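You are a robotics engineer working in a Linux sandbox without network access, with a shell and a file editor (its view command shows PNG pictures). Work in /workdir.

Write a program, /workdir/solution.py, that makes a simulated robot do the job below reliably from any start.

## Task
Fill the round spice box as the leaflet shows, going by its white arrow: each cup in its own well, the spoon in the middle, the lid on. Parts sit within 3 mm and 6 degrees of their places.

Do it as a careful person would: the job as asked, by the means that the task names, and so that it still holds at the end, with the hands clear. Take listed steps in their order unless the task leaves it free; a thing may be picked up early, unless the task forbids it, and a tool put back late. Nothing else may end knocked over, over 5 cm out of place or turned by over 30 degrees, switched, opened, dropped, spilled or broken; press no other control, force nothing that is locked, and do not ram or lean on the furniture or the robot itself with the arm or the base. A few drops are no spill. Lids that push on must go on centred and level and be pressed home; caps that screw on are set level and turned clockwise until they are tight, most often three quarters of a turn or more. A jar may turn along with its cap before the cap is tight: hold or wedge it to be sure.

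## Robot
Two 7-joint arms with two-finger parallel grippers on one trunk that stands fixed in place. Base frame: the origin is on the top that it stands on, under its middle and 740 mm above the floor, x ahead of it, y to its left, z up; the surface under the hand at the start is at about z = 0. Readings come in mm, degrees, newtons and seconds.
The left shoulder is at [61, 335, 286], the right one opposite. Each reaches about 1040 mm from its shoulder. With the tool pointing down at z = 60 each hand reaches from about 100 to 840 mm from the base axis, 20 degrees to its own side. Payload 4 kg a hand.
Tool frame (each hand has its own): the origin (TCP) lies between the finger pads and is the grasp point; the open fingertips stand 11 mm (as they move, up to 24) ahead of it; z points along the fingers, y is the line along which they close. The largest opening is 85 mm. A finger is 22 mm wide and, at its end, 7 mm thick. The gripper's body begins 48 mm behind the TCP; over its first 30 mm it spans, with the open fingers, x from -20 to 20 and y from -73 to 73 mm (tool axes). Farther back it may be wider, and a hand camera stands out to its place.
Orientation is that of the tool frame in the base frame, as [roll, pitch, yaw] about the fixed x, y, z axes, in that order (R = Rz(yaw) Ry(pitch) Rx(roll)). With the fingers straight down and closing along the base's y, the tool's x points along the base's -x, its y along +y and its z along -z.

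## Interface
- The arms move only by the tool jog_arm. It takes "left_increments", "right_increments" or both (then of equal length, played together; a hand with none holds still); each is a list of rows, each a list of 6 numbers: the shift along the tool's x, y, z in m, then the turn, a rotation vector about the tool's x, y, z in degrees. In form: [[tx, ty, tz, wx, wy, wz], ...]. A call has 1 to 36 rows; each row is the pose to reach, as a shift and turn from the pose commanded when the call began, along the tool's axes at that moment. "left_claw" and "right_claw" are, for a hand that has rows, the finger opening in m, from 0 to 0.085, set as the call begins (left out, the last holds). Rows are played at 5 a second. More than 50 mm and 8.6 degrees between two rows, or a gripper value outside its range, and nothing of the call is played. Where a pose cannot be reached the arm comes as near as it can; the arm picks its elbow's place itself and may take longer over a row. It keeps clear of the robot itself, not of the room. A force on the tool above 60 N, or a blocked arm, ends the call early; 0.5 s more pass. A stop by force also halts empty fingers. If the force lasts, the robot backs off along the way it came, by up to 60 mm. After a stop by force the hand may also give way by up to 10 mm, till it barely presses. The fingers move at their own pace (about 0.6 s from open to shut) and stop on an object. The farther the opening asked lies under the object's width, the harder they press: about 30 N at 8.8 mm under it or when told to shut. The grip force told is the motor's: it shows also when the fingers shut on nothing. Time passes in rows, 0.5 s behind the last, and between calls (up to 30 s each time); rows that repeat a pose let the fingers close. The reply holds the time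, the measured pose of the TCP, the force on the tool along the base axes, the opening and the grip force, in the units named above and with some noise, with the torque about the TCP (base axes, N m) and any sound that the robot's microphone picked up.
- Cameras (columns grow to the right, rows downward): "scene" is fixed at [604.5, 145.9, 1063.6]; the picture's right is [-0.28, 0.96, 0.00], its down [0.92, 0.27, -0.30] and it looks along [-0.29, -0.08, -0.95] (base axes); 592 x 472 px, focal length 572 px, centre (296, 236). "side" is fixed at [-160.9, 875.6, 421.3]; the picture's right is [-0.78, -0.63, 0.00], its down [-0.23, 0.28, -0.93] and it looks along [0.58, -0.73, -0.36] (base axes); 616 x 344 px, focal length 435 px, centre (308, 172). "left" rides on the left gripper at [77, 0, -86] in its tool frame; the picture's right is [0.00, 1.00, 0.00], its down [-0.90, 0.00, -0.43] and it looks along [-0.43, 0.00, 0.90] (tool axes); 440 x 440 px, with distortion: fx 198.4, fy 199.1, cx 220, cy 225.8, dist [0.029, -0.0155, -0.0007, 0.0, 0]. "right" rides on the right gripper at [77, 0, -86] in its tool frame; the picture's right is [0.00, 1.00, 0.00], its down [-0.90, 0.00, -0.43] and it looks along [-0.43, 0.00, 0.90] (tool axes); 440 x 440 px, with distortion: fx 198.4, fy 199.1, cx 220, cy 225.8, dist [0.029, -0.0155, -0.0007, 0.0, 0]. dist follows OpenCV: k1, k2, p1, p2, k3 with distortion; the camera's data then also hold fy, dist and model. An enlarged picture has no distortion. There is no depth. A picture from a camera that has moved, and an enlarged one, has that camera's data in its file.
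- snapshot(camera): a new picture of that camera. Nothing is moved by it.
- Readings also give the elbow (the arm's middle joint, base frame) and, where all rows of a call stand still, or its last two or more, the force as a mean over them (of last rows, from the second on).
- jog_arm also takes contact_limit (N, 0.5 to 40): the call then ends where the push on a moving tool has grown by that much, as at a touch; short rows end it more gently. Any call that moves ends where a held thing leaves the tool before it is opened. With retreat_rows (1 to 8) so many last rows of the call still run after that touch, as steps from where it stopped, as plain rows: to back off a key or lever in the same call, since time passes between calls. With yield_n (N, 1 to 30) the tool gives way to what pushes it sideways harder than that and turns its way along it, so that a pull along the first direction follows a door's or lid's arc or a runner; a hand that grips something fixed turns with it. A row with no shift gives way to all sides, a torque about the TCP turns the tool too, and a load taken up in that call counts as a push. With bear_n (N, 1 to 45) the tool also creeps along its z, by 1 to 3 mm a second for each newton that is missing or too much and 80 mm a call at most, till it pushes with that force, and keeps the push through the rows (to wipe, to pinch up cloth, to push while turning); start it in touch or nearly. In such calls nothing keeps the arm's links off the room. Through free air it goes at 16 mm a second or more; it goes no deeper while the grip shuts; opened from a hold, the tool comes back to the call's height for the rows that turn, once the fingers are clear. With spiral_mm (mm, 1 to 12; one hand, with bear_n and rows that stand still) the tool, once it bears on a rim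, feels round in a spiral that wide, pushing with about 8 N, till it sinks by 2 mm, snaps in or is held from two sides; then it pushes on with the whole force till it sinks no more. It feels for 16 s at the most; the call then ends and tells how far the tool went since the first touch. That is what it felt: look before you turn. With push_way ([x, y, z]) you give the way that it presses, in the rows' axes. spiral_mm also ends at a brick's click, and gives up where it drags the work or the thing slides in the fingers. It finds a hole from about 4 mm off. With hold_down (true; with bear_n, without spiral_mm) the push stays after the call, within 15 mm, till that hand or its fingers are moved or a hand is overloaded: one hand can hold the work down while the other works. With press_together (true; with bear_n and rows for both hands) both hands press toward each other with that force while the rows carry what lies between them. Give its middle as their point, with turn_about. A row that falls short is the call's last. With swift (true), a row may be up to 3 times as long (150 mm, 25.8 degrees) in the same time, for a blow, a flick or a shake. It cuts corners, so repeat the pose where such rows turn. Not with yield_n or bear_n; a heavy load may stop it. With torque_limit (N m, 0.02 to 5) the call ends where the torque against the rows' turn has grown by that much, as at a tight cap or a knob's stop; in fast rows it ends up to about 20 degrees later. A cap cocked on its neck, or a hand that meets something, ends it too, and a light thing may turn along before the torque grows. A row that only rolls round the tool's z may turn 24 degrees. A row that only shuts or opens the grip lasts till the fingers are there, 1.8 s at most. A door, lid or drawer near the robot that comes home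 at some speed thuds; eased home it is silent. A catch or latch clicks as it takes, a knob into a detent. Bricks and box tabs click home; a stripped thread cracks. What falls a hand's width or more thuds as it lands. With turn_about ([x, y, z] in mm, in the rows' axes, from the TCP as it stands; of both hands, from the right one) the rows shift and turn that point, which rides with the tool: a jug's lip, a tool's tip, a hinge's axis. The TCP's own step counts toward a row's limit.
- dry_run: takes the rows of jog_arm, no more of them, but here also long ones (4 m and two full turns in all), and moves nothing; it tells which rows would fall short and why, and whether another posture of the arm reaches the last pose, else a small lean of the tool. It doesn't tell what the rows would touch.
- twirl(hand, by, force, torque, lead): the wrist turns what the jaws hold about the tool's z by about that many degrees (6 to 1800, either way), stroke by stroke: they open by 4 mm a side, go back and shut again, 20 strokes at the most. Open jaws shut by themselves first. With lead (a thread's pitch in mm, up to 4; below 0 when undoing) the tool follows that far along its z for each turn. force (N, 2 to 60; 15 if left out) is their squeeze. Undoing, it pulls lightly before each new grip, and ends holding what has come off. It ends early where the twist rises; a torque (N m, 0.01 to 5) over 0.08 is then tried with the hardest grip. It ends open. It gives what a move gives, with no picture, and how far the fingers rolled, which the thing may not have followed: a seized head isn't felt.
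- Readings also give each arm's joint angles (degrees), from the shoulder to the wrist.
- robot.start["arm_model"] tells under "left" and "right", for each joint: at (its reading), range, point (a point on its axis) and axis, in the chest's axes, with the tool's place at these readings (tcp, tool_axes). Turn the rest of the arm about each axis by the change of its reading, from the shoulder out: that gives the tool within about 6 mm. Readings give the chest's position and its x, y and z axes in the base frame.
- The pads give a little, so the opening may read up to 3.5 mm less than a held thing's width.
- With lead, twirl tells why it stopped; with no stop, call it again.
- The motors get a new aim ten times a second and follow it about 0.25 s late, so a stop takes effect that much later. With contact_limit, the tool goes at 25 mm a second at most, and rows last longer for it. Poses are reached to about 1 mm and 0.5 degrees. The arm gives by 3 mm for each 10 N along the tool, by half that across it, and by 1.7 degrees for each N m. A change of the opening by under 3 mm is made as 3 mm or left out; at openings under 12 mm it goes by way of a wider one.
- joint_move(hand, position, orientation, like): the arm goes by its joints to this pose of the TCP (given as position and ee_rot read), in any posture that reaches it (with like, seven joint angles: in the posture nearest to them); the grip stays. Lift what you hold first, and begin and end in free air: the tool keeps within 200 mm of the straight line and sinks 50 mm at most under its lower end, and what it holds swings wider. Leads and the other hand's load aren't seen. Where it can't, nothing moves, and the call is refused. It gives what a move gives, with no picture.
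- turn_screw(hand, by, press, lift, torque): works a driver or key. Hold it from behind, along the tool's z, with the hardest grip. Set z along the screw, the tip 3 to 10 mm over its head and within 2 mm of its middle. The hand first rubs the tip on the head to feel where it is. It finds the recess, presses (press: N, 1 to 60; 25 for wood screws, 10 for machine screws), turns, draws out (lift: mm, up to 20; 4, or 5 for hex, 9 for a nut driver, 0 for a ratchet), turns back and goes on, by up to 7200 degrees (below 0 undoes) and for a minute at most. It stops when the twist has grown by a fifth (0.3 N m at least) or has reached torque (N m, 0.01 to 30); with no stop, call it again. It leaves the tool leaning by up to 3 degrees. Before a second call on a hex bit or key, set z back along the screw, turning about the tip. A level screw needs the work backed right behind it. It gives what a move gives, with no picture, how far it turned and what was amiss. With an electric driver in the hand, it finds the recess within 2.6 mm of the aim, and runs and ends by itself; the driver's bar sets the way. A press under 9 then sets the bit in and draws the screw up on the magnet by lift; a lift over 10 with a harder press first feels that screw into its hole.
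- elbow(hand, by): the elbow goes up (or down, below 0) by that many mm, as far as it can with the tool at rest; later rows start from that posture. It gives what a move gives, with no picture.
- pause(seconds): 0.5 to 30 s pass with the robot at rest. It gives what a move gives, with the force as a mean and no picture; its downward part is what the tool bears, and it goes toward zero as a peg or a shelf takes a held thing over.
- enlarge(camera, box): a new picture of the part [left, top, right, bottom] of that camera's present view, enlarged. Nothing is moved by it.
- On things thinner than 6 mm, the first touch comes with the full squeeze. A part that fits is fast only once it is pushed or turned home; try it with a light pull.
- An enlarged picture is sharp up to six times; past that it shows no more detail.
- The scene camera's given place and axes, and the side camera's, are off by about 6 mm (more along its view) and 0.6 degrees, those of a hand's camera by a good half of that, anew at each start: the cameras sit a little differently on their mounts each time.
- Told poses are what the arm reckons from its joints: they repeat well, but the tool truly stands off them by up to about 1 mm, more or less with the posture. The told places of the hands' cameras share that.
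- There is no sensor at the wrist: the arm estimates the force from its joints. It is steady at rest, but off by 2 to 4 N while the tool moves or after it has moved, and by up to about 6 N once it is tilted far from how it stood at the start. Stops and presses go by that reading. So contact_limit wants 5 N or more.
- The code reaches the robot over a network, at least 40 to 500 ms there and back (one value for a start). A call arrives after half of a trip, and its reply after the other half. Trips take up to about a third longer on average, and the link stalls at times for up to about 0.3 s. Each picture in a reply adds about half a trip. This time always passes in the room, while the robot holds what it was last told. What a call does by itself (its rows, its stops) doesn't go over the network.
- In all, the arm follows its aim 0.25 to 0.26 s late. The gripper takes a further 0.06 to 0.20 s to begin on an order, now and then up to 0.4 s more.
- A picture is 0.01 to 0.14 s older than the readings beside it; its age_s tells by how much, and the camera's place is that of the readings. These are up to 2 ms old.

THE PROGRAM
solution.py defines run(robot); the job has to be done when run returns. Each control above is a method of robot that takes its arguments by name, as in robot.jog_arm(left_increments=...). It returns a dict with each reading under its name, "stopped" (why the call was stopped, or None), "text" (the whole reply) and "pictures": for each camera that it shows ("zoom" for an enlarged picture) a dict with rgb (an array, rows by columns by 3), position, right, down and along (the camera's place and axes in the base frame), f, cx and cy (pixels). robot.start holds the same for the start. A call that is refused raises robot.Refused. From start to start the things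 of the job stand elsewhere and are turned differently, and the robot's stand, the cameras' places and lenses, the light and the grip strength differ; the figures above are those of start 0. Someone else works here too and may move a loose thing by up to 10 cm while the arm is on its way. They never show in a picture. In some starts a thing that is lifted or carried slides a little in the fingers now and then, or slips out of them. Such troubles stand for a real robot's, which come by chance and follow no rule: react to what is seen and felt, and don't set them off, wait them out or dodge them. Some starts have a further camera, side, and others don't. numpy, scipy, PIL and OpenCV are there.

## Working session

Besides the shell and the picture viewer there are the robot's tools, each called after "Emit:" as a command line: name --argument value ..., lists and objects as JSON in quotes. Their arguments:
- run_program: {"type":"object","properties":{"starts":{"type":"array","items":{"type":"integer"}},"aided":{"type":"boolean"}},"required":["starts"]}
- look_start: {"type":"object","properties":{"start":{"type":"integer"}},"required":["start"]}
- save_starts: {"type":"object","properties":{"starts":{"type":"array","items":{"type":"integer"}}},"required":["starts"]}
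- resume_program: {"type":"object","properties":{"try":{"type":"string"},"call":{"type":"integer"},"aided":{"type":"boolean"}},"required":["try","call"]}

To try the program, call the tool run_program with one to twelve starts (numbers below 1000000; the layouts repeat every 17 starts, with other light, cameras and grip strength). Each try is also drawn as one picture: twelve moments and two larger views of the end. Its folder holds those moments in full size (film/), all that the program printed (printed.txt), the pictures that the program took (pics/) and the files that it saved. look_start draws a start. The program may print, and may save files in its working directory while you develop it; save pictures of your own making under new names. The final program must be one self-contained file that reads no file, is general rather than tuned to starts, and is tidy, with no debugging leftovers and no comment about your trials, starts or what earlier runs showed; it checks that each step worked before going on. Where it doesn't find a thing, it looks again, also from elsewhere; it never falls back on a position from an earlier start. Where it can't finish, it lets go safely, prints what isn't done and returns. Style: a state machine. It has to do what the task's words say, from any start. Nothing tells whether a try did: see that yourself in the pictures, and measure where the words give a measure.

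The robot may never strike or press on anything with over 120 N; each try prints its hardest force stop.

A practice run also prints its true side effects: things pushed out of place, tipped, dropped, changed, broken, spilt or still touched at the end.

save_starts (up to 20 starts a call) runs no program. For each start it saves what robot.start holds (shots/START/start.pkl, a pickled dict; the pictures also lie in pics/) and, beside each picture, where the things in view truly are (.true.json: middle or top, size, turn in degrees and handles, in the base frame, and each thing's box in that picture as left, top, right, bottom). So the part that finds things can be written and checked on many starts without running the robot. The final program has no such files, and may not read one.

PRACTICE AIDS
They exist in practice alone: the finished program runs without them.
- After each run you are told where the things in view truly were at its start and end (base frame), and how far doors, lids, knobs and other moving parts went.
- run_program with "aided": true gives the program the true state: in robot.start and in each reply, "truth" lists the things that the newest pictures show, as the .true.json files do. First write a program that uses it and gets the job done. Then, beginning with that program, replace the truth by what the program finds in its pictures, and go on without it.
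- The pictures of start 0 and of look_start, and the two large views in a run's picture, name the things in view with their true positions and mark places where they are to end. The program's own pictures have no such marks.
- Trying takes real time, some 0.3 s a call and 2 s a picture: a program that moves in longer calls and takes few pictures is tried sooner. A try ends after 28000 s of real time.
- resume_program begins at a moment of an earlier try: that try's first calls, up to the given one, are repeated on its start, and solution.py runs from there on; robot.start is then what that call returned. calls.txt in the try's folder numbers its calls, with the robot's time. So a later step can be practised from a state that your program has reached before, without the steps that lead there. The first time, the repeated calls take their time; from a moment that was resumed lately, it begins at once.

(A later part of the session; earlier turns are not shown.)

```bash
cd /workdir; cat src/13_parts.py src/14_plan.py src/20_view.py
```

```text
# ---------------------------------------------------------------- the parts as loads

def ring_of_balls(radius, z, count, size):
    return np.column_stack([(radius - size) * heading(np.arange(count) * 360.0 / count) + z * UP, np.full(count, size)])


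@dataclass(eq=False)
class Kind:
    """How a kind of part is held and carried."""
    height: float
    width: float         # between the pads
    opening: float       # of the fingers on the way down to it
    release: float       # of the fingers when letting go
    overlap: float       # how far the fingertips reach below its top
    hover: float         # distance from which the hand looks before it takes it
    carry_height: float  # of its underside
    leans: tuple
    balls: np.ndarray
    grip_x: float = 0.0
    round: bool = True

    def tcp_over_foot(self, lean):
        """The TCP seen from the part's foot, for a tool with yaw 0."""
        lowest = 8 * np.cos(np.radians(lean)) + 11 * np.sin(np.radians(lean))
        return (self.height - self.overlap + lowest) * UP - (finger_tip(self.width) - 8) * tool_axes(0.0, lean)[:, 2]

    def load(self, lean):
        axes = tool_axes(0.0, lean)
        return placed(self.balls, -self.tcp_over_foot(lean) @ axes, axes.T)


CUP = Kind(CUP_HEIGHT, 48, 66, 58, 18, 70, 54, (0, 12, 22, 32, 42, 52, 62),
           np.concatenate([ring_of_balls(CUP_RADIUS, z, 6, 8) for z in (8, 24)]))
SPOON = Kind(SPOON_HEIGHT, 12, 28, 22, 8, 70, 54, (0, 12, 22),
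             np.array([(x, 0, 8, 10) for x in np.linspace(-50, 50, 6)]), grip_x=-12.0, round=False)
LID = Kind(LID_HEIGHT, 21, 50, 45, 14, 80, 56, (0, 12, 22),
           np.concatenate([ring_of_balls(LID_RADIUS, z, 24, 8) for z in (8, 34)] + [ring_of_balls(60, 8, 6, 8)]))


@dataclass(eq=False)
class Part:
    """A part, or the place where it is to go. The foot is the middle of its underside."""
    name: str
    kind: Kind
    foot: np.ndarray
    yaw: float = 0.0

    def grasps(self, yaws, lean):
        tcp = self.foot + self.kind.grip_x * heading(self.yaw) + turn_z(yaws) @ self.kind.tcp_over_foot(lean)
        return np.column_stack([tcp, yaws, np.full(len(yaws), lean)])

    def lift(self, grasps, backward):
        """Corners of the way up to carrying height: straight up, or back along the tool from under an overhang."""
        rise = max(self.kind.carry_height - self.foot[2], 14.0)
        along = pose_axes(grasps)[..., 2]
        way = along / along[..., 2:] if backward else UP + 0 * along
        clear = shifted(grasps, 12 * UP + 0 * along)
        return np.stack([grasps, clear, shifted(clear, (rise - 12) * way)], -2)

    def obstacles(self):
        top = self.foot[2] + self.kind.height
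        if self.kind is CUP:
            return [column(self.foot, CUP_RADIUS + 1, top)]
        if self.kind is LID:
            return [column(self.foot, LID_RADIUS + 2, self.foot[2] + LID_SKIRT), column(self.foot, KNOB_RADIUS + 2, top)]
        return [block(at_height(self.foot, 0), turn_z(self.yaw), (42, 13, top))]


@dataclass(eq=False)
class Pick:
    joints: np.ndarray
    hover: np.ndarray
    grasp: np.ndarray
    backward: bool
    cost: float


# ---------------------------------------------------------------- motion planning

def spread(start, end, count):
    """Evenly spaced steps from start to end, along a new next-to-last axis."""
    return start[..., None, :] + np.linspace(0, 1, count)[:, None] * (end - start)[..., None, :]


def through(corners, count):
    """Steps along straight pieces through the corners (next-to-last axis), the first corner left out."""
    steps = spread(corners[..., :-1, :], corners[..., 1:, :], count + 1)[..., 1:, :]
    return steps.reshape(corners.shape[:-2] + (-1, corners.shape[-1]))


def pose_axes(pose):
    """A pose is (x, y, z, yaw, lean)."""
    return tool_axes(pose[..., 3], pose[..., 4])


def shifted(pose, shift):
    return pose + np.concatenate([shift, np.zeros(np.shape(shift)[:-1] + (2,))], -1)


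class Planner:
    """Finds clear postures and paths for one arm among given obstacles."""

    def __init__(self, arm, obstacles):
        self.arm, self.obstacles = arm, obstacles
        self.random = np.random.default_rng()

    def hand_cost(self, poses, width):
        """Crowding of the hand alone along paths of poses."""
        balls = placed(np.concatenate(hand_parts(width)), poses[..., :3], pose_axes(poses))
        return crowding(gaps(self.obstacles + [column(self.arm.base, 54, 230)], balls).min(-2))

    def arm_cost(self, joints, width, load=None):
        """Crowding of the arm, with the hand's load, along paths of postures, and nearness to the joint limits."""
        tcp, tool, points, _ = self.arm.forward(joints)
        hand, links = placed(np.concatenate(hand_parts(width)), tcp, tool), link_balls(points)
        if load is not None:
            hand = np.concatenate([hand, placed(load, tcp, tool)], -2)
        outer = np.concatenate([hand, links[..., 9:, :]], -2)
        upper = links[..., None, :4, :]
        own = (length(outer[..., -15:, None, :3] - upper[..., :3]) - outer[..., -15:, None, 3] - upper[..., 3]).min((-1, -2))
        gap = np.concatenate([gaps(self.obstacles, np.concatenate([links[..., 1:, :], hand], -2)),
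                              gaps([column(self.arm.base, 54, 230), rod(*self.arm.points[[1, 1]], 70)], outer),
                              own[..., None]], -1)
        slack = self.arm.slack(joints).min(-1)
        return crowding(gap.min(-2)) + crowding(slack[..., None] - 3)

    def postures(self, poses, width):
        """For each usable way to hold each pose: the pose's index, the joint angles and a cost."""
        index, swivel, flip = (a.ravel() for a in np.meshgrid(np.arange(len(poses)), (0, -20, 20, -45, 45), (1, -1)))
        joints, miss = self.arm.posture(poses[index, :3], pose_axes(poses[index]), swivel, flip)
        usable = (miss < 0.5) & (self.arm.slack(joints) > 4) & (np.abs(joints[:, 3]) > 22)
        index, swivel, joints = index[usable], swivel[usable], joints[usable]
        if not len(index):
            return index, joints, np.zeros(0)
        cost = self.arm_cost(joints[:, None], width) + 0.15 * np.abs(swivel) + 10 * np.exp(-np.abs(joints[:, 5]) / 12)
        order = np.argsort(cost)[:np.sum(cost < BLOCKED)]
        return index[order], joints[order], cost[order]

    def track(self, joints, poses):
        """The postures that the arm takes along paths of poses, and a cost for falling short or whipping round."""
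        taken, worst, axes = [joints], 0, pose_axes(poses)
        for k in range(poses.shape[-2]):
            joints, miss = self.arm.follow(joints, poses[..., k, :3], axes[..., k, :, :])
            worst = np.maximum(worst, miss)
            taken.append(joints)
        taken = np.stack(taken, -2)
        travel = np.abs(np.diff(taken, axis=-2))
        stretched = np.abs(taken[..., 3]).min(-1) < 18
        whipping = np.maximum(travel[..., :6].max((-1, -2)) - 12, 0)
        return taken, BLOCKED * ((worst > 2.0) | stretched) + 0.03 * travel.sum((-1, -2)) + 4 * whipping

    def search(self, start, end, scatter, cost_of, good=60.0):
        """Corners of the cheapest path found from start to end: straight if that is good, else by two detour points."""
        best = spread(start, end, 4)
        best_cost = cost_of(best[None])[0]
        if best_cost < good:
            return best[[0, 3]], best_cost
        for scale in (0.5, 1.0, 1.5, 1.0, 0.6, 1.5, 1.0, 0.5):
            tries = np.repeat(best[None], 90, 0)
            noise = self.random.normal(size=(90, 3, len(start))) * scatter * scale * self.random.random((90, 1, 1))
            tries[:, 1:3] += noise[:, :2] + noise[:, 2:]
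            costs = cost_of(tries)
            if costs.min() < best_cost:
                best, best_cost = tries[costs.argmin()], costs.min()
            if best_cost < 2 * good:
                break
        return best, best_cost

    def joint_path(self, start, end, width):
        """Postures to pass through with the empty hand, or None."""
        ends = self.arm_cost(np.array([start, end])[:, None], width)

        def cost_of(corners):
            steps = through(corners, 10)
            if ends[0] >= BLOCKED:
                steps = steps[:, 4:]
            return self.arm_cost(steps, width) - ends[ends < BLOCKED].sum() + 0.02 * np.abs(np.diff(corners, axis=1)).sum((1, 2))

        corners, cost = self.search(start, end, np.array([25, 20, 20, 20, 15, 20, 15.0]), cost_of, good=25.0)
        return corners[1:] if cost + ends[ends < BLOCKED].sum() < BLOCKED else None

    def carry_cost(self, joints, corners, part, drop):
        """Cost of carrying a part through the corners and of lowering it by `drop` at the last one."""
        taken, cost = self.track(joints, through(corners, 24 // (corners.shape[1] - 1)))
        cost = cost + self.arm_cost(taken[:, 1:], part.kind.width, part.kind.load(corners[0, 0, 4]))
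        last = corners[:, -1]
        taken, lowering = self.track(taken[:, -1], spread(last, shifted(last, -drop * UP), 4)[:, 1:])
        return cost + lowering + self.arm_cost(taken, part.kind.release)

    def carry(self, joints, starts, costs, part, goal):
        """The best way to bring a part over its goal from any of the lifted starts: index, corners and cost."""
        kind, lean = part.kind, starts[0, 4]
        drop = kind.carry_height - goal.foot[2]
        if kind.round:
            yaws = np.arange(0.0, 360.0, 12.0)
        else:
            yaws = np.unique(np.round(wrapped(starts[:, 3] + goal.yaw - part.yaw), 2))
        ends = goal.grasps(yaws, lean)
        end_costs = self.hand_cost(spread(ends, shifted(ends, drop * UP), 3), kind.release)
        reached = np.isin(np.arange(len(ends)), self.postures(ends, kind.release)[0])
        pairs = []
        for i, start in enumerate(starts):
            swing = wrapped(bearing(goal.foot - self.arm.base) - bearing(start[:3] - self.arm.base))
            for j in np.flatnonzero(reached & (end_costs < BLOCKED)):
                if kind.round or abs(wrapped(yaws[j] - start[3] - goal.yaw + part.yaw)) < 0.1:
                    for roll in wrapped(yaws[j] - start[3] - swing) + np.array([-360, 0, 360]):
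                        if abs(roll) < 300:
                            pairs.append((costs[i] + end_costs[j] + 0.06 * abs(roll), i, j, start[3] + swing + roll))
        if not pairs:
            return 0, None, np.inf
        pairs = np.array(sorted(pairs))
        pairs = pairs[np.unique(np.linspace(0, 1, 130) ** 2.5 * (len(pairs) - 1) // 1 + np.arange(130)).astype(int) % len(pairs)]
        index = pairs[:, 1].astype(int)
        ends = shifted(ends[pairs[:, 2].astype(int)], drop * UP)
        ends[:, 3] = pairs[:, 3]
        corners = np.stack([starts[index], ends], 1)
        totals = costs[index] + self.carry_cost(joints[index], corners, part, drop)
        order = np.argsort(totals)
        best = index[order[0]], corners[order[0]], totals[order[0]]
        for k in order[[0, len(order) // 8, len(order) // 3]] if best[2] >= BLOCKED else ():
            def cost_of(tries):
                tries[..., 2] = np.maximum(tries[..., 2], corners[k, :, 2].min())
                return self.carry_cost(np.repeat(joints[index[k]][None], len(tries), 0), tries, part, drop)

            found, cost = self.search(*corners[k], np.array([70, 70, 60, 30, 0.0]), cost_of, good=80.0)
            if cost + costs[index[k]] < best[2]:
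                best = index[k], found, cost + costs[index[k]]
            if best[2] < BLOCKED:
                break
        return best

    def pick(self, part, goal, lean, shunned=()):
        """The best grasp at this lean from which the part can be brought to its goal, or None."""
        kind = part.kind
        yaws = np.arange(0.0, 360.0, 10.0) if kind.round else part.yaw + np.array([0.0, 180.0])
        grasps = part.grasps(np.array([y for y in yaws if all(abs(wrapped(y - s)) > 15 for s in shunned)]), lean)
        hovers = shifted(grasps, -kind.hover * pose_axes(grasps)[..., 2])
        clear = self.hand_cost(spread(hovers, grasps, 4), kind.opening) < BLOCKED
        grasps, hovers = grasps[clear], hovers[clear]
        index, joints, _ = self.postures(hovers, kind.opening) if clear.any() else ((), None, None)
        if not len(index):
            return None
        grasps, hovers = grasps[index], hovers[index]
        taken, costs = self.track(joints, spread(hovers, grasps, 5)[:, 1:])
        costs = costs + self.arm_cost(taken, kind.opening) + 0.1 * np.abs(joints[:, 2])
        lifts = np.stack([part.lift(grasps, backward) for backward in (False, True)])
        tracks = [self.track(taken[:, -1], through(lift, 2)) for lift in lifts]
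        lifting = np.array([cost + self.arm_cost(path[:, 2:], kind.width, kind.load(lean)) + 10 * backward
                            for backward, (path, cost) in enumerate(tracks)])
        way, rows = lifting.argmin(0), np.arange(len(costs))
        lifts, costs = lifts[way, rows], costs + lifting[way, rows]
        lifted = np.array([path[:, -1] for path, _ in tracks])[way, rows]
        order = np.argsort(costs)
        order = order[costs[order] < BLOCKED]
        order = order[np.sort(np.unique(index[order] * 2 + (joints[order, 5] > 0), return_index=True)[1])][:16]
        if not len(order):
            return None
        best, _, cost = self.carry(lifted[order], lifts[order, -1], costs[order], part, goal)
        k = order[best]
        return Pick(joints[k], hovers[k], grasps[k], bool(way[k]), cost) if cost < BLOCKED else None


# ---------------------------------------------------------------- pictures

class View:
    """One picture with its camera; `mount` corrects the told camera by a shift and a turn in its own axes."""

    def __init__(self, picture, mount=(0,) * 6):
        self.image = np.asarray(picture["rgb"], np.float32)
        self.told_position = np.array(picture["position"], float)
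        self.told_axes = Rotation.from_matrix(np.array([picture[k] for k in ("right", "down", "along")]).T).as_matrix()
        self.focal = np.array([picture["f"], picture.get("fy", picture["f"])], float)
        self.centre = np.array([picture["cx"], picture["cy"]], float)
        self.distortion = np.array(picture.get("dist", np.zeros(5)), float)
        self.size = np.array(self.image.shape[1::-1])
        self.remount(mount)

    def remount(self, mount):
        self.position = self.told_position + self.told_axes @ np.asarray(mount[:3], float)
        self.axes = self.told_axes @ Rotation.from_rotvec(mount[3:], degrees=True).as_matrix()

    def project(self, points):
        local = (np.asarray(points, float) - self.position) @ self.axes
        x, y = np.moveaxis(local[..., :2] / np.maximum(local[..., 2:], 1e-3), -1, 0)
        k1, k2, p1, p2, k3 = self.distortion
        r = np.minimum(x * x + y * y, 3.0)
        gain = 1 + r * (k1 + r * (k2 + r * k3))
        bent = [x * gain + 2 * p1 * x * y + p2 * (r + 2 * x * x), y * gain + p1 * (r + 2 * y * y) + 2 * p2 * x * y]
        return np.stack(bent, -1) * self.focal + self.centre

    def rays(self, pixels):
        pixels = np.asarray(pixels, float)
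        flat = cv2.undistortPoints(((pixels - self.centre) / self.focal).reshape(-1, 1, 2), np.eye(3), self.distortion)
        return np.concatenate([flat.reshape(pixels.shape), np.ones(pixels.shape[:-1] + (1,))], -1) @ self.axes.T

    def on_level(self, pixels, z):
        rays = self.rays(pixels)
        return self.position + rays * (z - self.position[2]) / np.minimum(rays[..., 2:], -1e-3)

    def shows(self, points, border=2):
        pixels = self.project(points)
        return ((pixels > border) & (pixels < self.size - border)).all(-1)

    def colours(self, points, image=None):
        """The picture's colours where these points appear."""
        image = self.image if image is None else image
        pixels = np.clip(self.project(points) - 0.5, -5, self.size + 5).astype(np.float32)
        count = pixels.size // 2
        table = np.resize(pixels, (-(-count // 1024), 1024, 2))
        found = cv2.remap(image, table, None, cv2.INTER_LINEAR, borderMode=cv2.BORDER_REPLICATE)
        return found.reshape((-1,) + image.shape[2:])[:count].reshape(pixels.shape[:-1] + image.shape[2:])

    def grain(self, points):
        """Millimetres per pixel at these points."""
        return (np.asarray(points) - self.position) @ self.axes[:, 2] / self.focal[0]


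def circle(radius, count, z=0.0):
    """Points on a level circle about the origin, and their outward normals."""
    normals = heading(np.arange(count) * 360.0 / count)
    return radius * normals + z * UP, normals


def polygon(corners, spacing, z, inset=1.5):
    """Points along a counter-clockwise outline, short of its corners, and their outward normals."""
    corners = np.column_stack([corners, np.full(len(corners), z)])
    points, normals = [], []
    for start, end in zip(corners, np.roll(corners, -1, 0)):
        side = length(end - start)
        steps = np.linspace(inset, side - inset, int(side / spacing) + 1)[:, None]
        points.append(start + steps * (end - start) / side)
        normals.append(np.cross(end - start, UP) / side + 0 * steps)
    return np.concatenate(points), np.concatenate(normals)


def profiles(view, points, normals, reach, width):
    """Offsets along the normals, and the log colours at them, averaged along the outline."""
    step = max(0.4 * float(np.median(view.grain(points))), 0.05)
    offsets = np.arange(-int(reach / step) - 4, int(reach / step) + 5) * step
    tangents = np.cross(normals, UP)
    spots = (points[:, None, None] + offsets[:, None, None] * normals[:, None, None]
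             + np.linspace(-width, width, 5)[:, None] * tangents[:, None, None])
    return offsets, np.log(view.colours(spots).mean(2) + 12)


def best_offsets(offsets, response, reach):
    """The offset and height of each row's best peak, preferring near ones."""
    peaks = (response[:, 1:-1] >= response[:, :-2]) & (response[:, 1:-1] > response[:, 2:])
    nearness = np.exp(-0.5 * (offsets[1:-1] / reach) ** 2) * (np.abs(offsets[1:-1]) <= reach)
    score = response[:, 1:-1] * peaks * nearness
    rows, best = np.arange(len(response)), score.argmax(1) + 1
    before, top, after = (response[rows, best + k] for k in (-1, 0, 1))
    fraction = np.clip(0.5 * (before - after) / np.minimum(before - 2 * top + after, -1e-9), -1, 1)
    return offsets[best] + fraction * (offsets[1] - offsets[0]), np.where(score.max(1) > 0, top, 0.0)


def find_edges(view, points, normals, reach, width=1.0, change=None):
    """How far along its normal each point's edge lies, and its strength; `change` is the colour step sought."""
    offsets, colours = profiles(view, points, normals, reach, width)
    slope = ndimage.gaussian_filter1d(colours, 2.0, axis=1, order=1, mode="nearest") * 7
    response = length(slope) / np.sqrt(3) if change is None else slope @ np.array(change, float)
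    offset, strength = best_offsets(offsets, response, reach)
    return offset, strength * view.shows(points + offset[:, None] * normals)
```

```bash
cd /workdir; cat dev/lib.py dev/mont.py dev/tplan.py dev/ba.py; cat solution.py
```

```text
import glob,pickle,json,sys,os
for f in sorted(glob.glob('/workdir/src/*.py')): exec(compile(open(f).read(),f,'exec'))
sys.path.insert(0,'/workdir/dev')
from mont import mont
np.set_printoptions(precision=2,suppress=True,linewidth=200)
def start(s): return pickle.load(open(f'/workdir/shots/{s}/start.pkl','rb'))
def truth(s):
    T={}
    for c in ('scene','left','right','side'):
        try:
            for t in json.load(open(f'/workdir/shots/{s}/pics/000_{c}.true.json'))['things']: T.setdefault(t['name'],t)
        except FileNotFoundError: pass
    return T
def loadpic(path):
    d=json.load(open(path[:-4]+'.json')); d['rgb']=cv2.imread(path)[...,::-1].copy(); return d
def bgr(im,g=1.0): return np.clip(255*(np.clip(im,0,255)/255.)**g,0,255).astype(np.uint8)[...,::-1].copy()
import sys, cv2, numpy as np
def mont(files, cols, out, scale=1.0, labels=None):
    ims=[cv2.imread(f) if isinstance(f,str) else f for f in files]
    ims=[cv2.resize(i,None,fx=scale,fy=scale,interpolation=cv2.INTER_AREA if scale<1 else cv2.INTER_CUBIC) if scale!=1 else i for i in ims]
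    h=max(i.shape[0] for i in ims); w=max(i.shape[1] for i in ims)
    rows=(len(ims)+cols-1)//cols
    M=np.zeros((rows*h,cols*w,3),np.uint8)
    for k,i in enumerate(ims):
        r,c=divmod(k,cols); M[r*h:r*h+i.shape[0],c*w:c*w+i.shape[1]]=i
        t=labels[k] if labels else (files[k][-32:] if isinstance(files[k],str) else str(k))
        cv2.putText(M,str(t),(c*w+3,r*h+14),cv2.FONT_HERSHEY_SIMPLEX,0.45,(0,255,255),1)
    cv2.imwrite(out,M)
if __name__=='__main__':
    mont(sys.argv[4:],int(sys.argv[1]),sys.argv[3],float(sys.argv[2]))
exec(open('/workdir/dev/lib.py').read())
import time
ORDER=['cardamom','rose petal','clove','turmeric','dried peel','cinnamon','rock sugar','chilli']
def setup(s):
    d=start(s); T=truth(s)
    arms={h:Arm(d['arm_model'][h],np.array(d['chest position']),d['chest axes']) for h in HANDS}
    L=T['spice box leaflet']; u=heading(L['yaw']+90.); foot=at_height(L['centre'],0)-96.5*u
    ax=turn_z(L['yaw']+90.)@turn_y(-62)
    t=T['cup tray']; tu=heading(t['yaw']+90.); tv=heading(t['yaw']+180.); tc=np.array(t['centre'])
    fixed=[TABLE]+MAST+[block(foot+ax[:,0]*148,ax,(155,218,10)),wall(tu,tc@tu+320),wall(-tv,-tc@tv+860),wall(tv,max(tc@tv+320,arms['left'].base@tv+210))]
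    if 'napkin' in T: n=np.array(T['napkin']['centre']); fixed+=[column(n+dx*tu,40,55) for dx in (-50,0,50)]
    parts={n:Part(n,CUP,at_height(T[n+' cup']['centre'],T[n+' cup']['foot_top_z'][0])) for n in ORDER}
    parts['spoon']=Part('spoon',SPOON,at_height(T['spice spoon']['centre'],11),T['spice spoon']['yaw']+180)
    parts['lid']=Part('lid',LID,at_height(T['clear lid']['centre'],0))
    B=at_height(T['spice box']['centre'],0); yaw=T['spice box']['yaw']-90
    goals={n:Part(n,CUP,B+WELL_RING*heading(yaw+a)+10*UP) for n,a in zip(ORDER,WELL_ANGLES)}
    goals['spoon']=Part('spoon',SPOON,B+15*UP,yaw-90); goals['lid']=Part('lid',LID,B+12*UP)
    return arms,fixed+[column(B,114,20)],parts,goals
if __name__=='__main__':
  for s in map(int,sys.argv[1:]):
    arms,fixed,parts,goals=setup(s); out=[]
    for n in parts:
        t0=time.time(); res=[]
        for h in HANDS if n!='lid' else HANDS[::-1]:
            o=arms['right' if h=='left' else 'left']
            obs=fixed+[column(o.base,75,700)]+[x for m,p in parts.items() if m!=n for x in p.obstacles()]
            P=Planner(arms[h],obs)
            for lean in parts[n].kind.leans:
                pk=P.pick(parts[n],goals[n],lean)
                if pk: res.append(f'{h[0]}{lean}:{pk.cost:.0f}'+'b'*pk.backward)
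                if pk and pk.cost<90: break
            if pk and pk.cost<90: break
        out.append(f"{n[:5]} {' '.join(res)} ({time.time()-t0:.0f}s)")
        parts[n]=goals[n]
    print(s,' | '.join(out),flush=True)
exec(open('/workdir/dev/lib.py').read())
log=pickle.load(open('runs/007_start9/log.pkl','rb'))
V=[View(r['pictures']['zoom']) for k,a,r in log if k=='zoom' and a[0]=='left']
poses=[(303,-107,184)]*len(V)
for f in ('006','007','033','036'): V.append(View(loadpic(f'runs/004_start13/pics/{f}_zoom.png'))); poses.append((318,-2,181))
names='ring well sl sw a0 a1 aw hl rt wz'.split()
def polygon(corners, spacing, z, inset=1.5):
    corners = np.column_stack([corners, np.full(len(corners), z)]); P=[];N=[]
    for a,b in zip(corners,np.roll(corners,-1,0)):
        s=length(b-a); t=np.linspace(0.12,0.88,14)[:,None]; P.append(a+t*(b-a)); N.append(np.cross(b-a,UP)/s+0*t)
    return np.concatenate(P),np.concatenate(N)
def model(g,pose,v):
    ring,well,sl,sw,a0,a1,aw,hl,rt,wz=g
    P=[];N=[];K=[]
    for k in range(8):
        p,n=circle(well,36,wz); P.append(p+ring*heading(22.5+45*k)); N.append(n); K+=[0]*36
    p,n=polygon([(-sw,-sl),(sw,-sl),(sw,sl),(-sw,sl)],3,20); P.append(p);N.append(n);K+=[1]*len(p)
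    p,n=polygon([(a0,-aw),(a1,0),(a0,aw)],1.5,20.2) ; P.append(p);N.append(n);K+=[2]*len(p)
    R=turn_z(pose[2]); c=np.array([pose[0],pose[1],0]); cam=(v.position-c)@R
    n=heading(np.arange(120)*3.)
    opts=np.stack([114*n,114*n+hl*UP,rt*n+20*UP]); d=opts-cam; out=((cam+d*(-cam[2]/d[...,2:]))*n).sum(-1)
    b=out.argmax(0); P.append(opts[b,np.arange(120)]); N.append(n); K+=list(3+b)
    return np.concatenate(P)@R.T+c,np.concatenate(N)@R.T,np.array(K)
g=np.array([78,25,43,14,21,46,13.3,12,109,19.5]); M=np.zeros((len(V),6))
for reach in (10,8,6,5,4,3,2,1.5,1.5,1.2,1.2):
    obs=[]
    for v,m,ps in zip(V,M,poses):
        v.remount(m); P,N,K=model(g,ps,v); o,s=find_edges(v,P,N,reach,change=(1/3,1/3,1/3)); 
        o2,s2=find_edges(v,P,N,reach,change=(-1/3,-1/3,-1/3)); o[K==2]=o2[K==2]; s[K==2]=s2[K==2]
        o2,s2=find_edges(v,P,N,reach,change=(-.3,.8,.3)); o[K>2]=o2[K>2]; s[K>2]=s2[K>2]
        obs.append((v.project(P+o[:,None]*N),np.clip(s/0.25,0,1)))
    def res(x):
        out=[]; gg=x[:10] if reach<3 else g
        for v,(u,w),m,ps in zip(V,obs,x[10:].reshape(-1,6),poses):
            v.remount(m); P,N,K=model(gg,ps,v); d=v.rays(u); q=v.position+d*(P[:,2:]-v.position[2])/d[:,2:]; out.append(((q-P)*N).sum(-1)*w)
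        return np.r_[np.concatenate(out),(x[10:].reshape(-1,6)/[20,20,20,2,2,2]).ravel(),(x[:10]-g)*0.01]
    f=least_squares(res,np.r_[g,M.ravel()],loss='cauchy',f_scale=reach/6,max_nfev=15); g,M=f.x[:10],f.x[10:].reshape(-1,6)
print(dict(zip(names,g.round(2).tolist()))); print(M)
r=f.fun[:-10-M.size].reshape(len(V),-1); print(np.median(abs(r),1), [np.median(abs(r[:,K==k])).round(2) for k in range(3)])
ims=[]
for v,m,ps in list(zip(V,M,poses))[2:]:
    v.remount(m); R=turn_z(ps[2])
    rr,aa=np.meshgrid(np.arange(19,31,0.1),np.arange(0,360,1.),indexing='ij')
    c=R@(g[0]*heading(22.5))+[ps[0],ps[1],20]; az=bearing(c-v.position)
    im=bgr(v.colours(c+rr[...,None]*heading(aa+az))*2,0.8); im[::10,::8]=255; ims.append(im)
    rr,aa=np.meshgrid(np.arange(102,122,1/6),np.arange(0,360,1.),indexing='ij')
    c=np.array([ps[0],ps[1],20]); az=bearing(c-v.position)
    im=bgr(v.colours(c+rr[...,None]*heading(aa+az))*2,0.8); im[::12,::8]=255; ims.append(im)
mont(ims,4,'dev/m1.png',1.2)
import numpy as np
from scipy.spatial.transform import Rotation
# ---------------------------------------------------------------- geometry

UP = np.array([0.0, 0.0, 1.0])


def turn(axis, angle):
    """Rotation matrices about one axis, for an angle or an array of angles in degrees."""
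    x, y, z = axis
    cross = np.array([[0, -z, y], [z, 0, -x], [-y, x, 0]], float)
    angle = np.radians(np.asarray(angle, float))[..., None, None]
    return np.eye(3) + np.sin(angle) * cross + (1 - np.cos(angle)) * (cross @ cross)


def turn_z(angle):
    return turn((0, 0, 1), angle)


def turn_y(angle):
    return turn((0, 1, 0), angle)


def apply(rotation, vector):
    return np.einsum("...ij,...j->...i", rotation, vector)


def transposed(rotation):
    return np.swapaxes(rotation, -1, -2)


def length(vector):
    return np.linalg.norm(vector, axis=-1)


def wrapped(angle, period=360.0):
    return (angle + period / 2) % period - period / 2


def heading(angle):
    """Level unit vectors at these angles from the base's x."""
    angle = np.radians(angle)
    return np.stack([np.cos(angle), np.sin(angle), np.zeros_like(angle)], -1)


def bearing(vector):
    return np.degrees(np.arctan2(vector[..., 1], vector[..., 0]))


def at_height(point, z):
    point = np.array(point, float)
    point[..., 2] = z
    return point


def tool_axes(yaw, lean=0.0):
    """Tool pointing down with its camera on the side `yaw`; a lean swings the camera over the TCP."""
    return turn_z(yaw) @ turn_y(-np.asarray(lean, float)) @ np.diag([1.0, -1.0, -1.0])


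class Arm:
    """Kinematics of one arm, for whole arrays of postures (degrees) at once."""

    def __init__(self, model, chest, chest_axes):
        frame = np.array(chest_axes, float).T
        self.limits = np.array(model["range"], float)
        self.zero = np.array(model["at"], float)
        self.points = np.array(model["point"]) @ frame.T + chest
        self.axes = np.array(model["axis"]) @ frame.T
        self.axes /= length(self.axes)[:, None]
        self.tcp = frame @ model["tcp"] + chest
        self.tool = Rotation.from_matrix(frame @ np.array(model["tool_axes"]).T).as_matrix()
        self.tcp, self.tool, self.points, self.axes = self.forward(np.zeros(7))
        self.zero = np.zeros(7)
        self.signs = np.sign(self.axes[np.arange(7), [2, 1, 2, 1, 2, 1, 2]])
        self.base = at_height(self.points[0], 0.0)

    def forward(self, joints):
        """TCP, tool axes, and each joint's point and axis."""
        rotation = np.broadcast_to(np.eye(3), joints.shape[:-1] + (3, 3))
        shift = np.zeros(joints.shape[:-1] + (3,))
        points, axes = [], []
        for i in range(7):
            points.append(rotation @ self.points[i] + shift)
            axes.append(rotation @ self.axes[i])
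            rotation = rotation @ turn(self.axes[i], joints[..., i] - self.zero[i])
            shift = points[-1] - rotation @ self.points[i]
        return rotation @ self.tcp + shift, rotation @ self.tool, np.stack(points, -2), np.stack(axes, -2)

    def follow(self, joints, tcp, tool, rounds=2):
        """The posture reached by the least joint motion toward a nearby pose, and how far it misses."""
        for done in range(rounds + 1):
            now, now_tool, points, axes = self.forward(joints)
            twist = np.cross(transposed(now_tool), transposed(tool)).sum(-2) / 2
            error = np.concatenate([(tcp - now) / 1000, twist], -1)
            if done == rounds:
                return joints, 1000 * length(error[..., :3]) + 200 * length(now_tool - tool).max(-1)
            moves = np.concatenate([np.cross(axes, now[..., None, :] - points) / 1000, axes], -1)
            weights = np.linalg.solve(transposed(moves) @ moves + 1e-4 * np.eye(6), error[..., None])
            joints = joints + np.degrees(np.clip((moves @ weights)[..., 0], -0.5, 0.5))

    def posture(self, tcp, tool, swivel, flip):
        """Joint angles for a pose, with the elbow swung `swivel` from upright and the wrist bent to the side `flip`."""
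        shoulder, elbow, wrist = self.points[[1, 3, 5], 2]
        upper, fore, hand = elbow - shoulder, wrist - elbow, self.tcp[2] - wrist
        span = tcp - hand * tool[..., 2] - at_height(self.base, shoulder)
        reach = length(span)[..., None]
        along = span / reach
        raised = UP - along[..., 2:] * along
        raised /= length(raised)[..., None] + 1e-9
        swivel = np.radians(swivel)[..., None]
        outward = np.cos(swivel) * raised + np.sin(swivel) * np.cross(along, raised)
        cosine = np.clip((upper ** 2 + reach ** 2 - fore ** 2) / (2 * upper * reach), -1, 1)
        first = cosine * along + np.sqrt(1 - cosine ** 2) * outward
        back = wrapped(bearing(first) - bearing(span))
        leans_back = np.abs(back) > 110
        q1 = wrapped(bearing(first) + 180 * leans_back)
        q2 = np.degrees(np.arccos(first[..., 2])) * np.where(leans_back, -1, 1)
        frame = turn_z(q1) @ turn_y(q2)
        second = apply(transposed(frame), span - upper * first)
        q3, q4 = bearing(second), np.degrees(np.arccos(np.clip(second[..., 2] / length(second), -1, 1)))
        rest = transposed(frame @ turn_z(q3) @ turn_y(q4)) @ tool @ self.tool.T
        q5, q6 = bearing(rest[..., 2] * np.asarray(flip)[..., None]), flip * np.degrees(np.arccos(np.clip(rest[..., 2, 2], -1, 1)))
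        q7 = bearing((transposed(turn_z(q5) @ turn_y(q6)) @ rest)[..., 0])
        return self.follow(np.stack([q1, q2, q3, q4, q5, q6, q7], -1) * self.signs, tcp, tool, rounds=3)

    def slack(self, joints):
        """Degrees left to the nearest joint limit."""
        return np.minimum(joints - self.limits[:, 0], self.limits[:, 1] - joints).min(-1)
def pose(r, h):
    return np.array(r[h+'_position'], float), Rotation.from_euler('xyz', r[h+'_ee_rot'], degrees=True)

def rows_to(p0, R0, p1, R1, step=30.):
    dp = R0.inv().apply(p1-p0); dr = (R0.inv()*R1).as_rotvec(degrees=True)
    n = int(max(1, np.ceil(np.linalg.norm(dp)/step), np.ceil(np.linalg.norm(dr)/8)))
    return [list(np.r_[dp/1000*min(k, n)/n, dr*min(k, n)/n]) for k in range(1, n+3)]

def proj(c, p):
    d = np.array(p, float)-c['position']
    z = d@c['along']
    return np.array([c['cx']+c['f']*(d@c['right'])/z, c['cy']+c['f']*(d@c['down'])/z]), z

def run(robot):
    import pickle
    r = robot.start
    np.set_printoptions(precision=1, suppress=True, linewidth=200)
    log = [('start', None, r)]
    T = {t['name']: t for t in r['truth']}
    arms = {h: Arm(r['arm_model'][h], np.array(r['chest position']), r['chest axes']) for h in ('left', 'right')}
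    def go(h, p, R, **k):
        nonlocal r
        p0, R0 = pose(r, h); R = Rotation.from_matrix(R)
        rows = rows_to(p0, R0, np.array(p, float), R)
        r = robot.jog_arm(**{h+'_increments': rows}, **k)
        log.append(('jog', (h, rows, np.array(p, float), R.as_matrix()), r))
        print('jog', np.round(p), r[h+'_position'], r[h+'_ee_rot'], r[h+'_joint angles'], r['stopped'], r['clock'])
    def jm(h, p, R, sw=0., flip=1):
        nonlocal r
        q, miss = arms[h].posture(np.array(p, float), R, np.array(sw), np.array(flip))
        try:
            r = robot.joint_move(hand=h, position=list(map(float, p)), orientation=Rotation.from_matrix(R).as_euler('xyz', degrees=True).tolist(), like=q.tolist())
        except robot.Refused as e:
            print('refused', q, e); return
        log.append(('jm', (h, q, np.array(p, float), R), r))
        print('jm', np.round(p), q, miss.round(1), r[h+'_position'], r[h+'_ee_rot'], r[h+'_joint angles'], r['stopped'], r['clock'])
        r = robot.pause(seconds=0.5); print('   ', r[h+'_position'], r[h+'_ee_rot'])
    def zoom(cam, p, rad):
        if cam in ('left', 'right'):
            s = robot.snapshot(camera=cam); c = s['pictures'][cam]
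            log.append(('snap', cam, s))
        else: c = robot.start['pictures'][cam]
        u, z = proj(c, p); s = c['f']*rad/z; H, W = c['rgb'].shape[:2]
        b = [int(np.clip(v, 0, m)) for v, m in zip((u[0]-s, u[1]-s, u[0]+s, u[1]+s), (W, H, W, H))]
        zz = robot.enlarge(camera=cam, box=b)
        log.append(('zoom', (cam, b, r), zz))
    B = np.array(T['spice box']['centre'])
    jm('right', [330, -330, 380], tool_axes(90))
    zoom('side', [-20, 0, 70], 110); zoom('scene', [-20, 0, 70], 110)
    sd = robot.start['pictures']['side']; az = bearing(sd['position']-np.array([350, 250, 200]))
    for yaw, w in ((az+180, 0.085), (az+180, 0.048), (az+180, 0.012), (az-90, 0.048)):
        jm('left', [350, 250, 120], tool_axes(yaw)); go('left', [350, 250, 120], tool_axes(yaw), left_claw=w); go('left', [350, 250, 120], tool_axes(yaw))
        zoom('side', [350, 250, 200], 120)
    go('left', [350, 250, 200], tool_axes(az-90), left_claw=0.085)
    for yaw, lean, d in [(160, 0, 170), (90, 0, 150), (0, 0, 170), (-90, 0, 150), (-60, 25, 130), (45, 15, 130)]:
        R = tool_axes(yaw, lean)
        jm('left', B-R[:, 2]*d, R)
        zoom('left', B, 140)
    pickle.dump(log, open('log.pkl', 'wb'))
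```

View /workdir/start0/pics/000_scene.png

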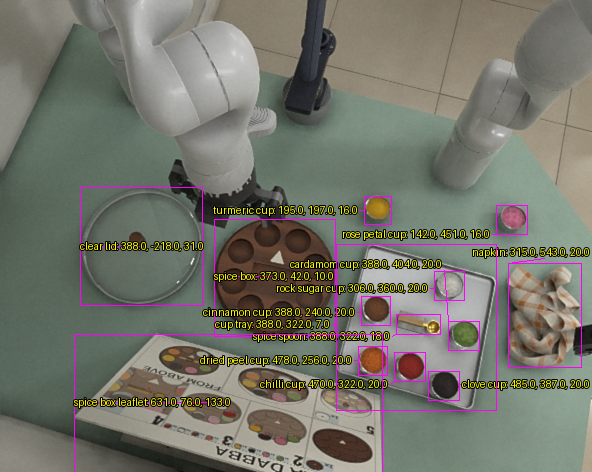

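```bash
cd /workdir; export OMP_NUM_THREADS=1; python dev/mont.py 3 1.0 dev/m1.png shots/{0,1,2,3,4,5,6,7,8}/pics/000_scene.png; python dev/mont.py 3 1.0 dev/m2.png shots/{9,10,11,12,13,14,15,16,23}/pics/000_scene.png; cat shots/0/pics/000_scene.true.json | head -c 3000; ls runs/004_start13/pics | grep png
```

```text
{"time_s": 0.0, "things": [{"name": "spice box", "centre": [373.0, 42.0, 10.0], "size": [228.0, 228.0, 20.0], "yaw": -86.0, "tilt": 0, "foot_top_z": [0.0, 20.0], "box": [214, 219, 335, 336]}, {"name": "turmeric cup", "centre": [195.0, 197.0, 16.0], "size": [48.0, 48.0, 32.0], "yaw": 13.0, "tilt": 0, "foot_top_z": [0.0, 32.0], "box": [364, 196, 391, 224]}, {"name": "clove cup", "centre": [485.0, 387.0, 20.0], "size": [48.0, 48.0, 32.0], "yaw": 96.0, "tilt": 0, "foot_top_z": [4.0, 36.0], "box": [428, 371, 459, 400]}, {"name": "rose petal cup", "centre": [142.0, 451.0, 16.0], "size": [48.0, 48.0, 32.0], "yaw": 94.0, "tilt": 0, "foot_top_z": [0.0, 32.0], "box": [496, 205, 527, 234]}, {"name": "cardamom cup", "centre": [388.0, 404.0, 20.0], "size": [48.0, 48.0, 32.0], "yaw": -90.0, "tilt": 0, "foot_top_z": [4.0, 36.0], "box": [448, 321, 479, 350]}, {"name": "chilli cup", "centre": [470.0, 322.0, 20.0], "size": [48.0, 48.0, 32.0], "yaw": -90.0, "tilt": 0, "foot_top_z": [4.0, 36.0], "box": [394, 352, 425, 381]}, {"name": "rock sugar cup", "centre": [306.0, 360.0, 20.0], "size": [48.0, 48.0, 32.0], "yaw": -74.0, "tilt": 0, "foot_top_z": [4.0, 36.0], "box": [434, 271, 464, 300]}, {"name": "cinnamon cup", "centre": [388.0, 240.0, 20.0], "size": [48.0, 48.0, 32.0], "yaw": -90.0, "tilt": 0, "foot_top_z": [4.0, 36.0], "box": [361, 296, 390, 325]}, {"name": "dried peel cup", "centre": [478.0, 256.0, 20.0], "size": [48.0, 48.0, 32.0], "yaw": -104.0, "tilt": 0, "foot_top_z":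 [4.0, 36.0], "box": [358, 346, 387, 375]}, {"name": "spice spoon", "centre": [388.0, 322.0, 18.0], "size": [80.0, 24.0, 13.0], "yaw": -90.0, "tilt": 0, "foot_top_z": [11.0, 24.0], "box": [396, 314, 440, 334]}, {"name": "clear lid", "centre": [388.0, -218.0, 31.0], "size": [225.0, 225.0, 61.0], "yaw": -90.0, "tilt": 0, "foot_top_z": [0.0, 61.0], "box": [80, 187, 202, 305]}, {"name": "napkin", "centre": [315.0, 543.0, 20.0], "corners": [[207.0, 574.0, 6.0], [218.0, 487.0, 3.0], [400.0, 496.0, 2.0], [390.0, 574.0, 44.0]], "top_z": 69.0, "own_corners": [[324.0, 557.0, 1.0], [218.0, 487.0, 3.0], [215.0, 583.0, 8.0], [319.0, 518.0, 54.0]], "lies_open": 0.19, "box": [508, 263, 581, 367]}, {"name": "spice box leaflet", "centre": [631.0, 76.0, 133.0], "size": [420.0, 193.0, 265.0], "yaw": -89.0, "tilt": 0, "foot_top_z": [0.0, 265.0], "box": [74, 334, 382, 472]}, {"name": "cup tray", "centre": [388.0, 322.0, 7.0], "size": [250.0, 250.0, 14.0], "yaw": -90.0, "tilt": 0, "foot_top_z": [0.0, 14.0], "box": [336, 244, 496, 410]}]}000_left.png
000_right.png
000_scene.png
000_side.png
002_zoom.png
003_zoom.png
004_zoom.png
005_zoom.png
006_zoom.png
007_zoom.png
008_zoom.png
009_zoom.png
010_zoom.png
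011_zoom.png
012_zoom.png
013_zoom.png
016_left.png
017_zoom.png
019_left.png
020_zoom.png
024_right.png
025_zoom.png
027_right.png
028_zoom.png
032_right.png
033_zoom.png
035_right.png
036_zoom.png
```

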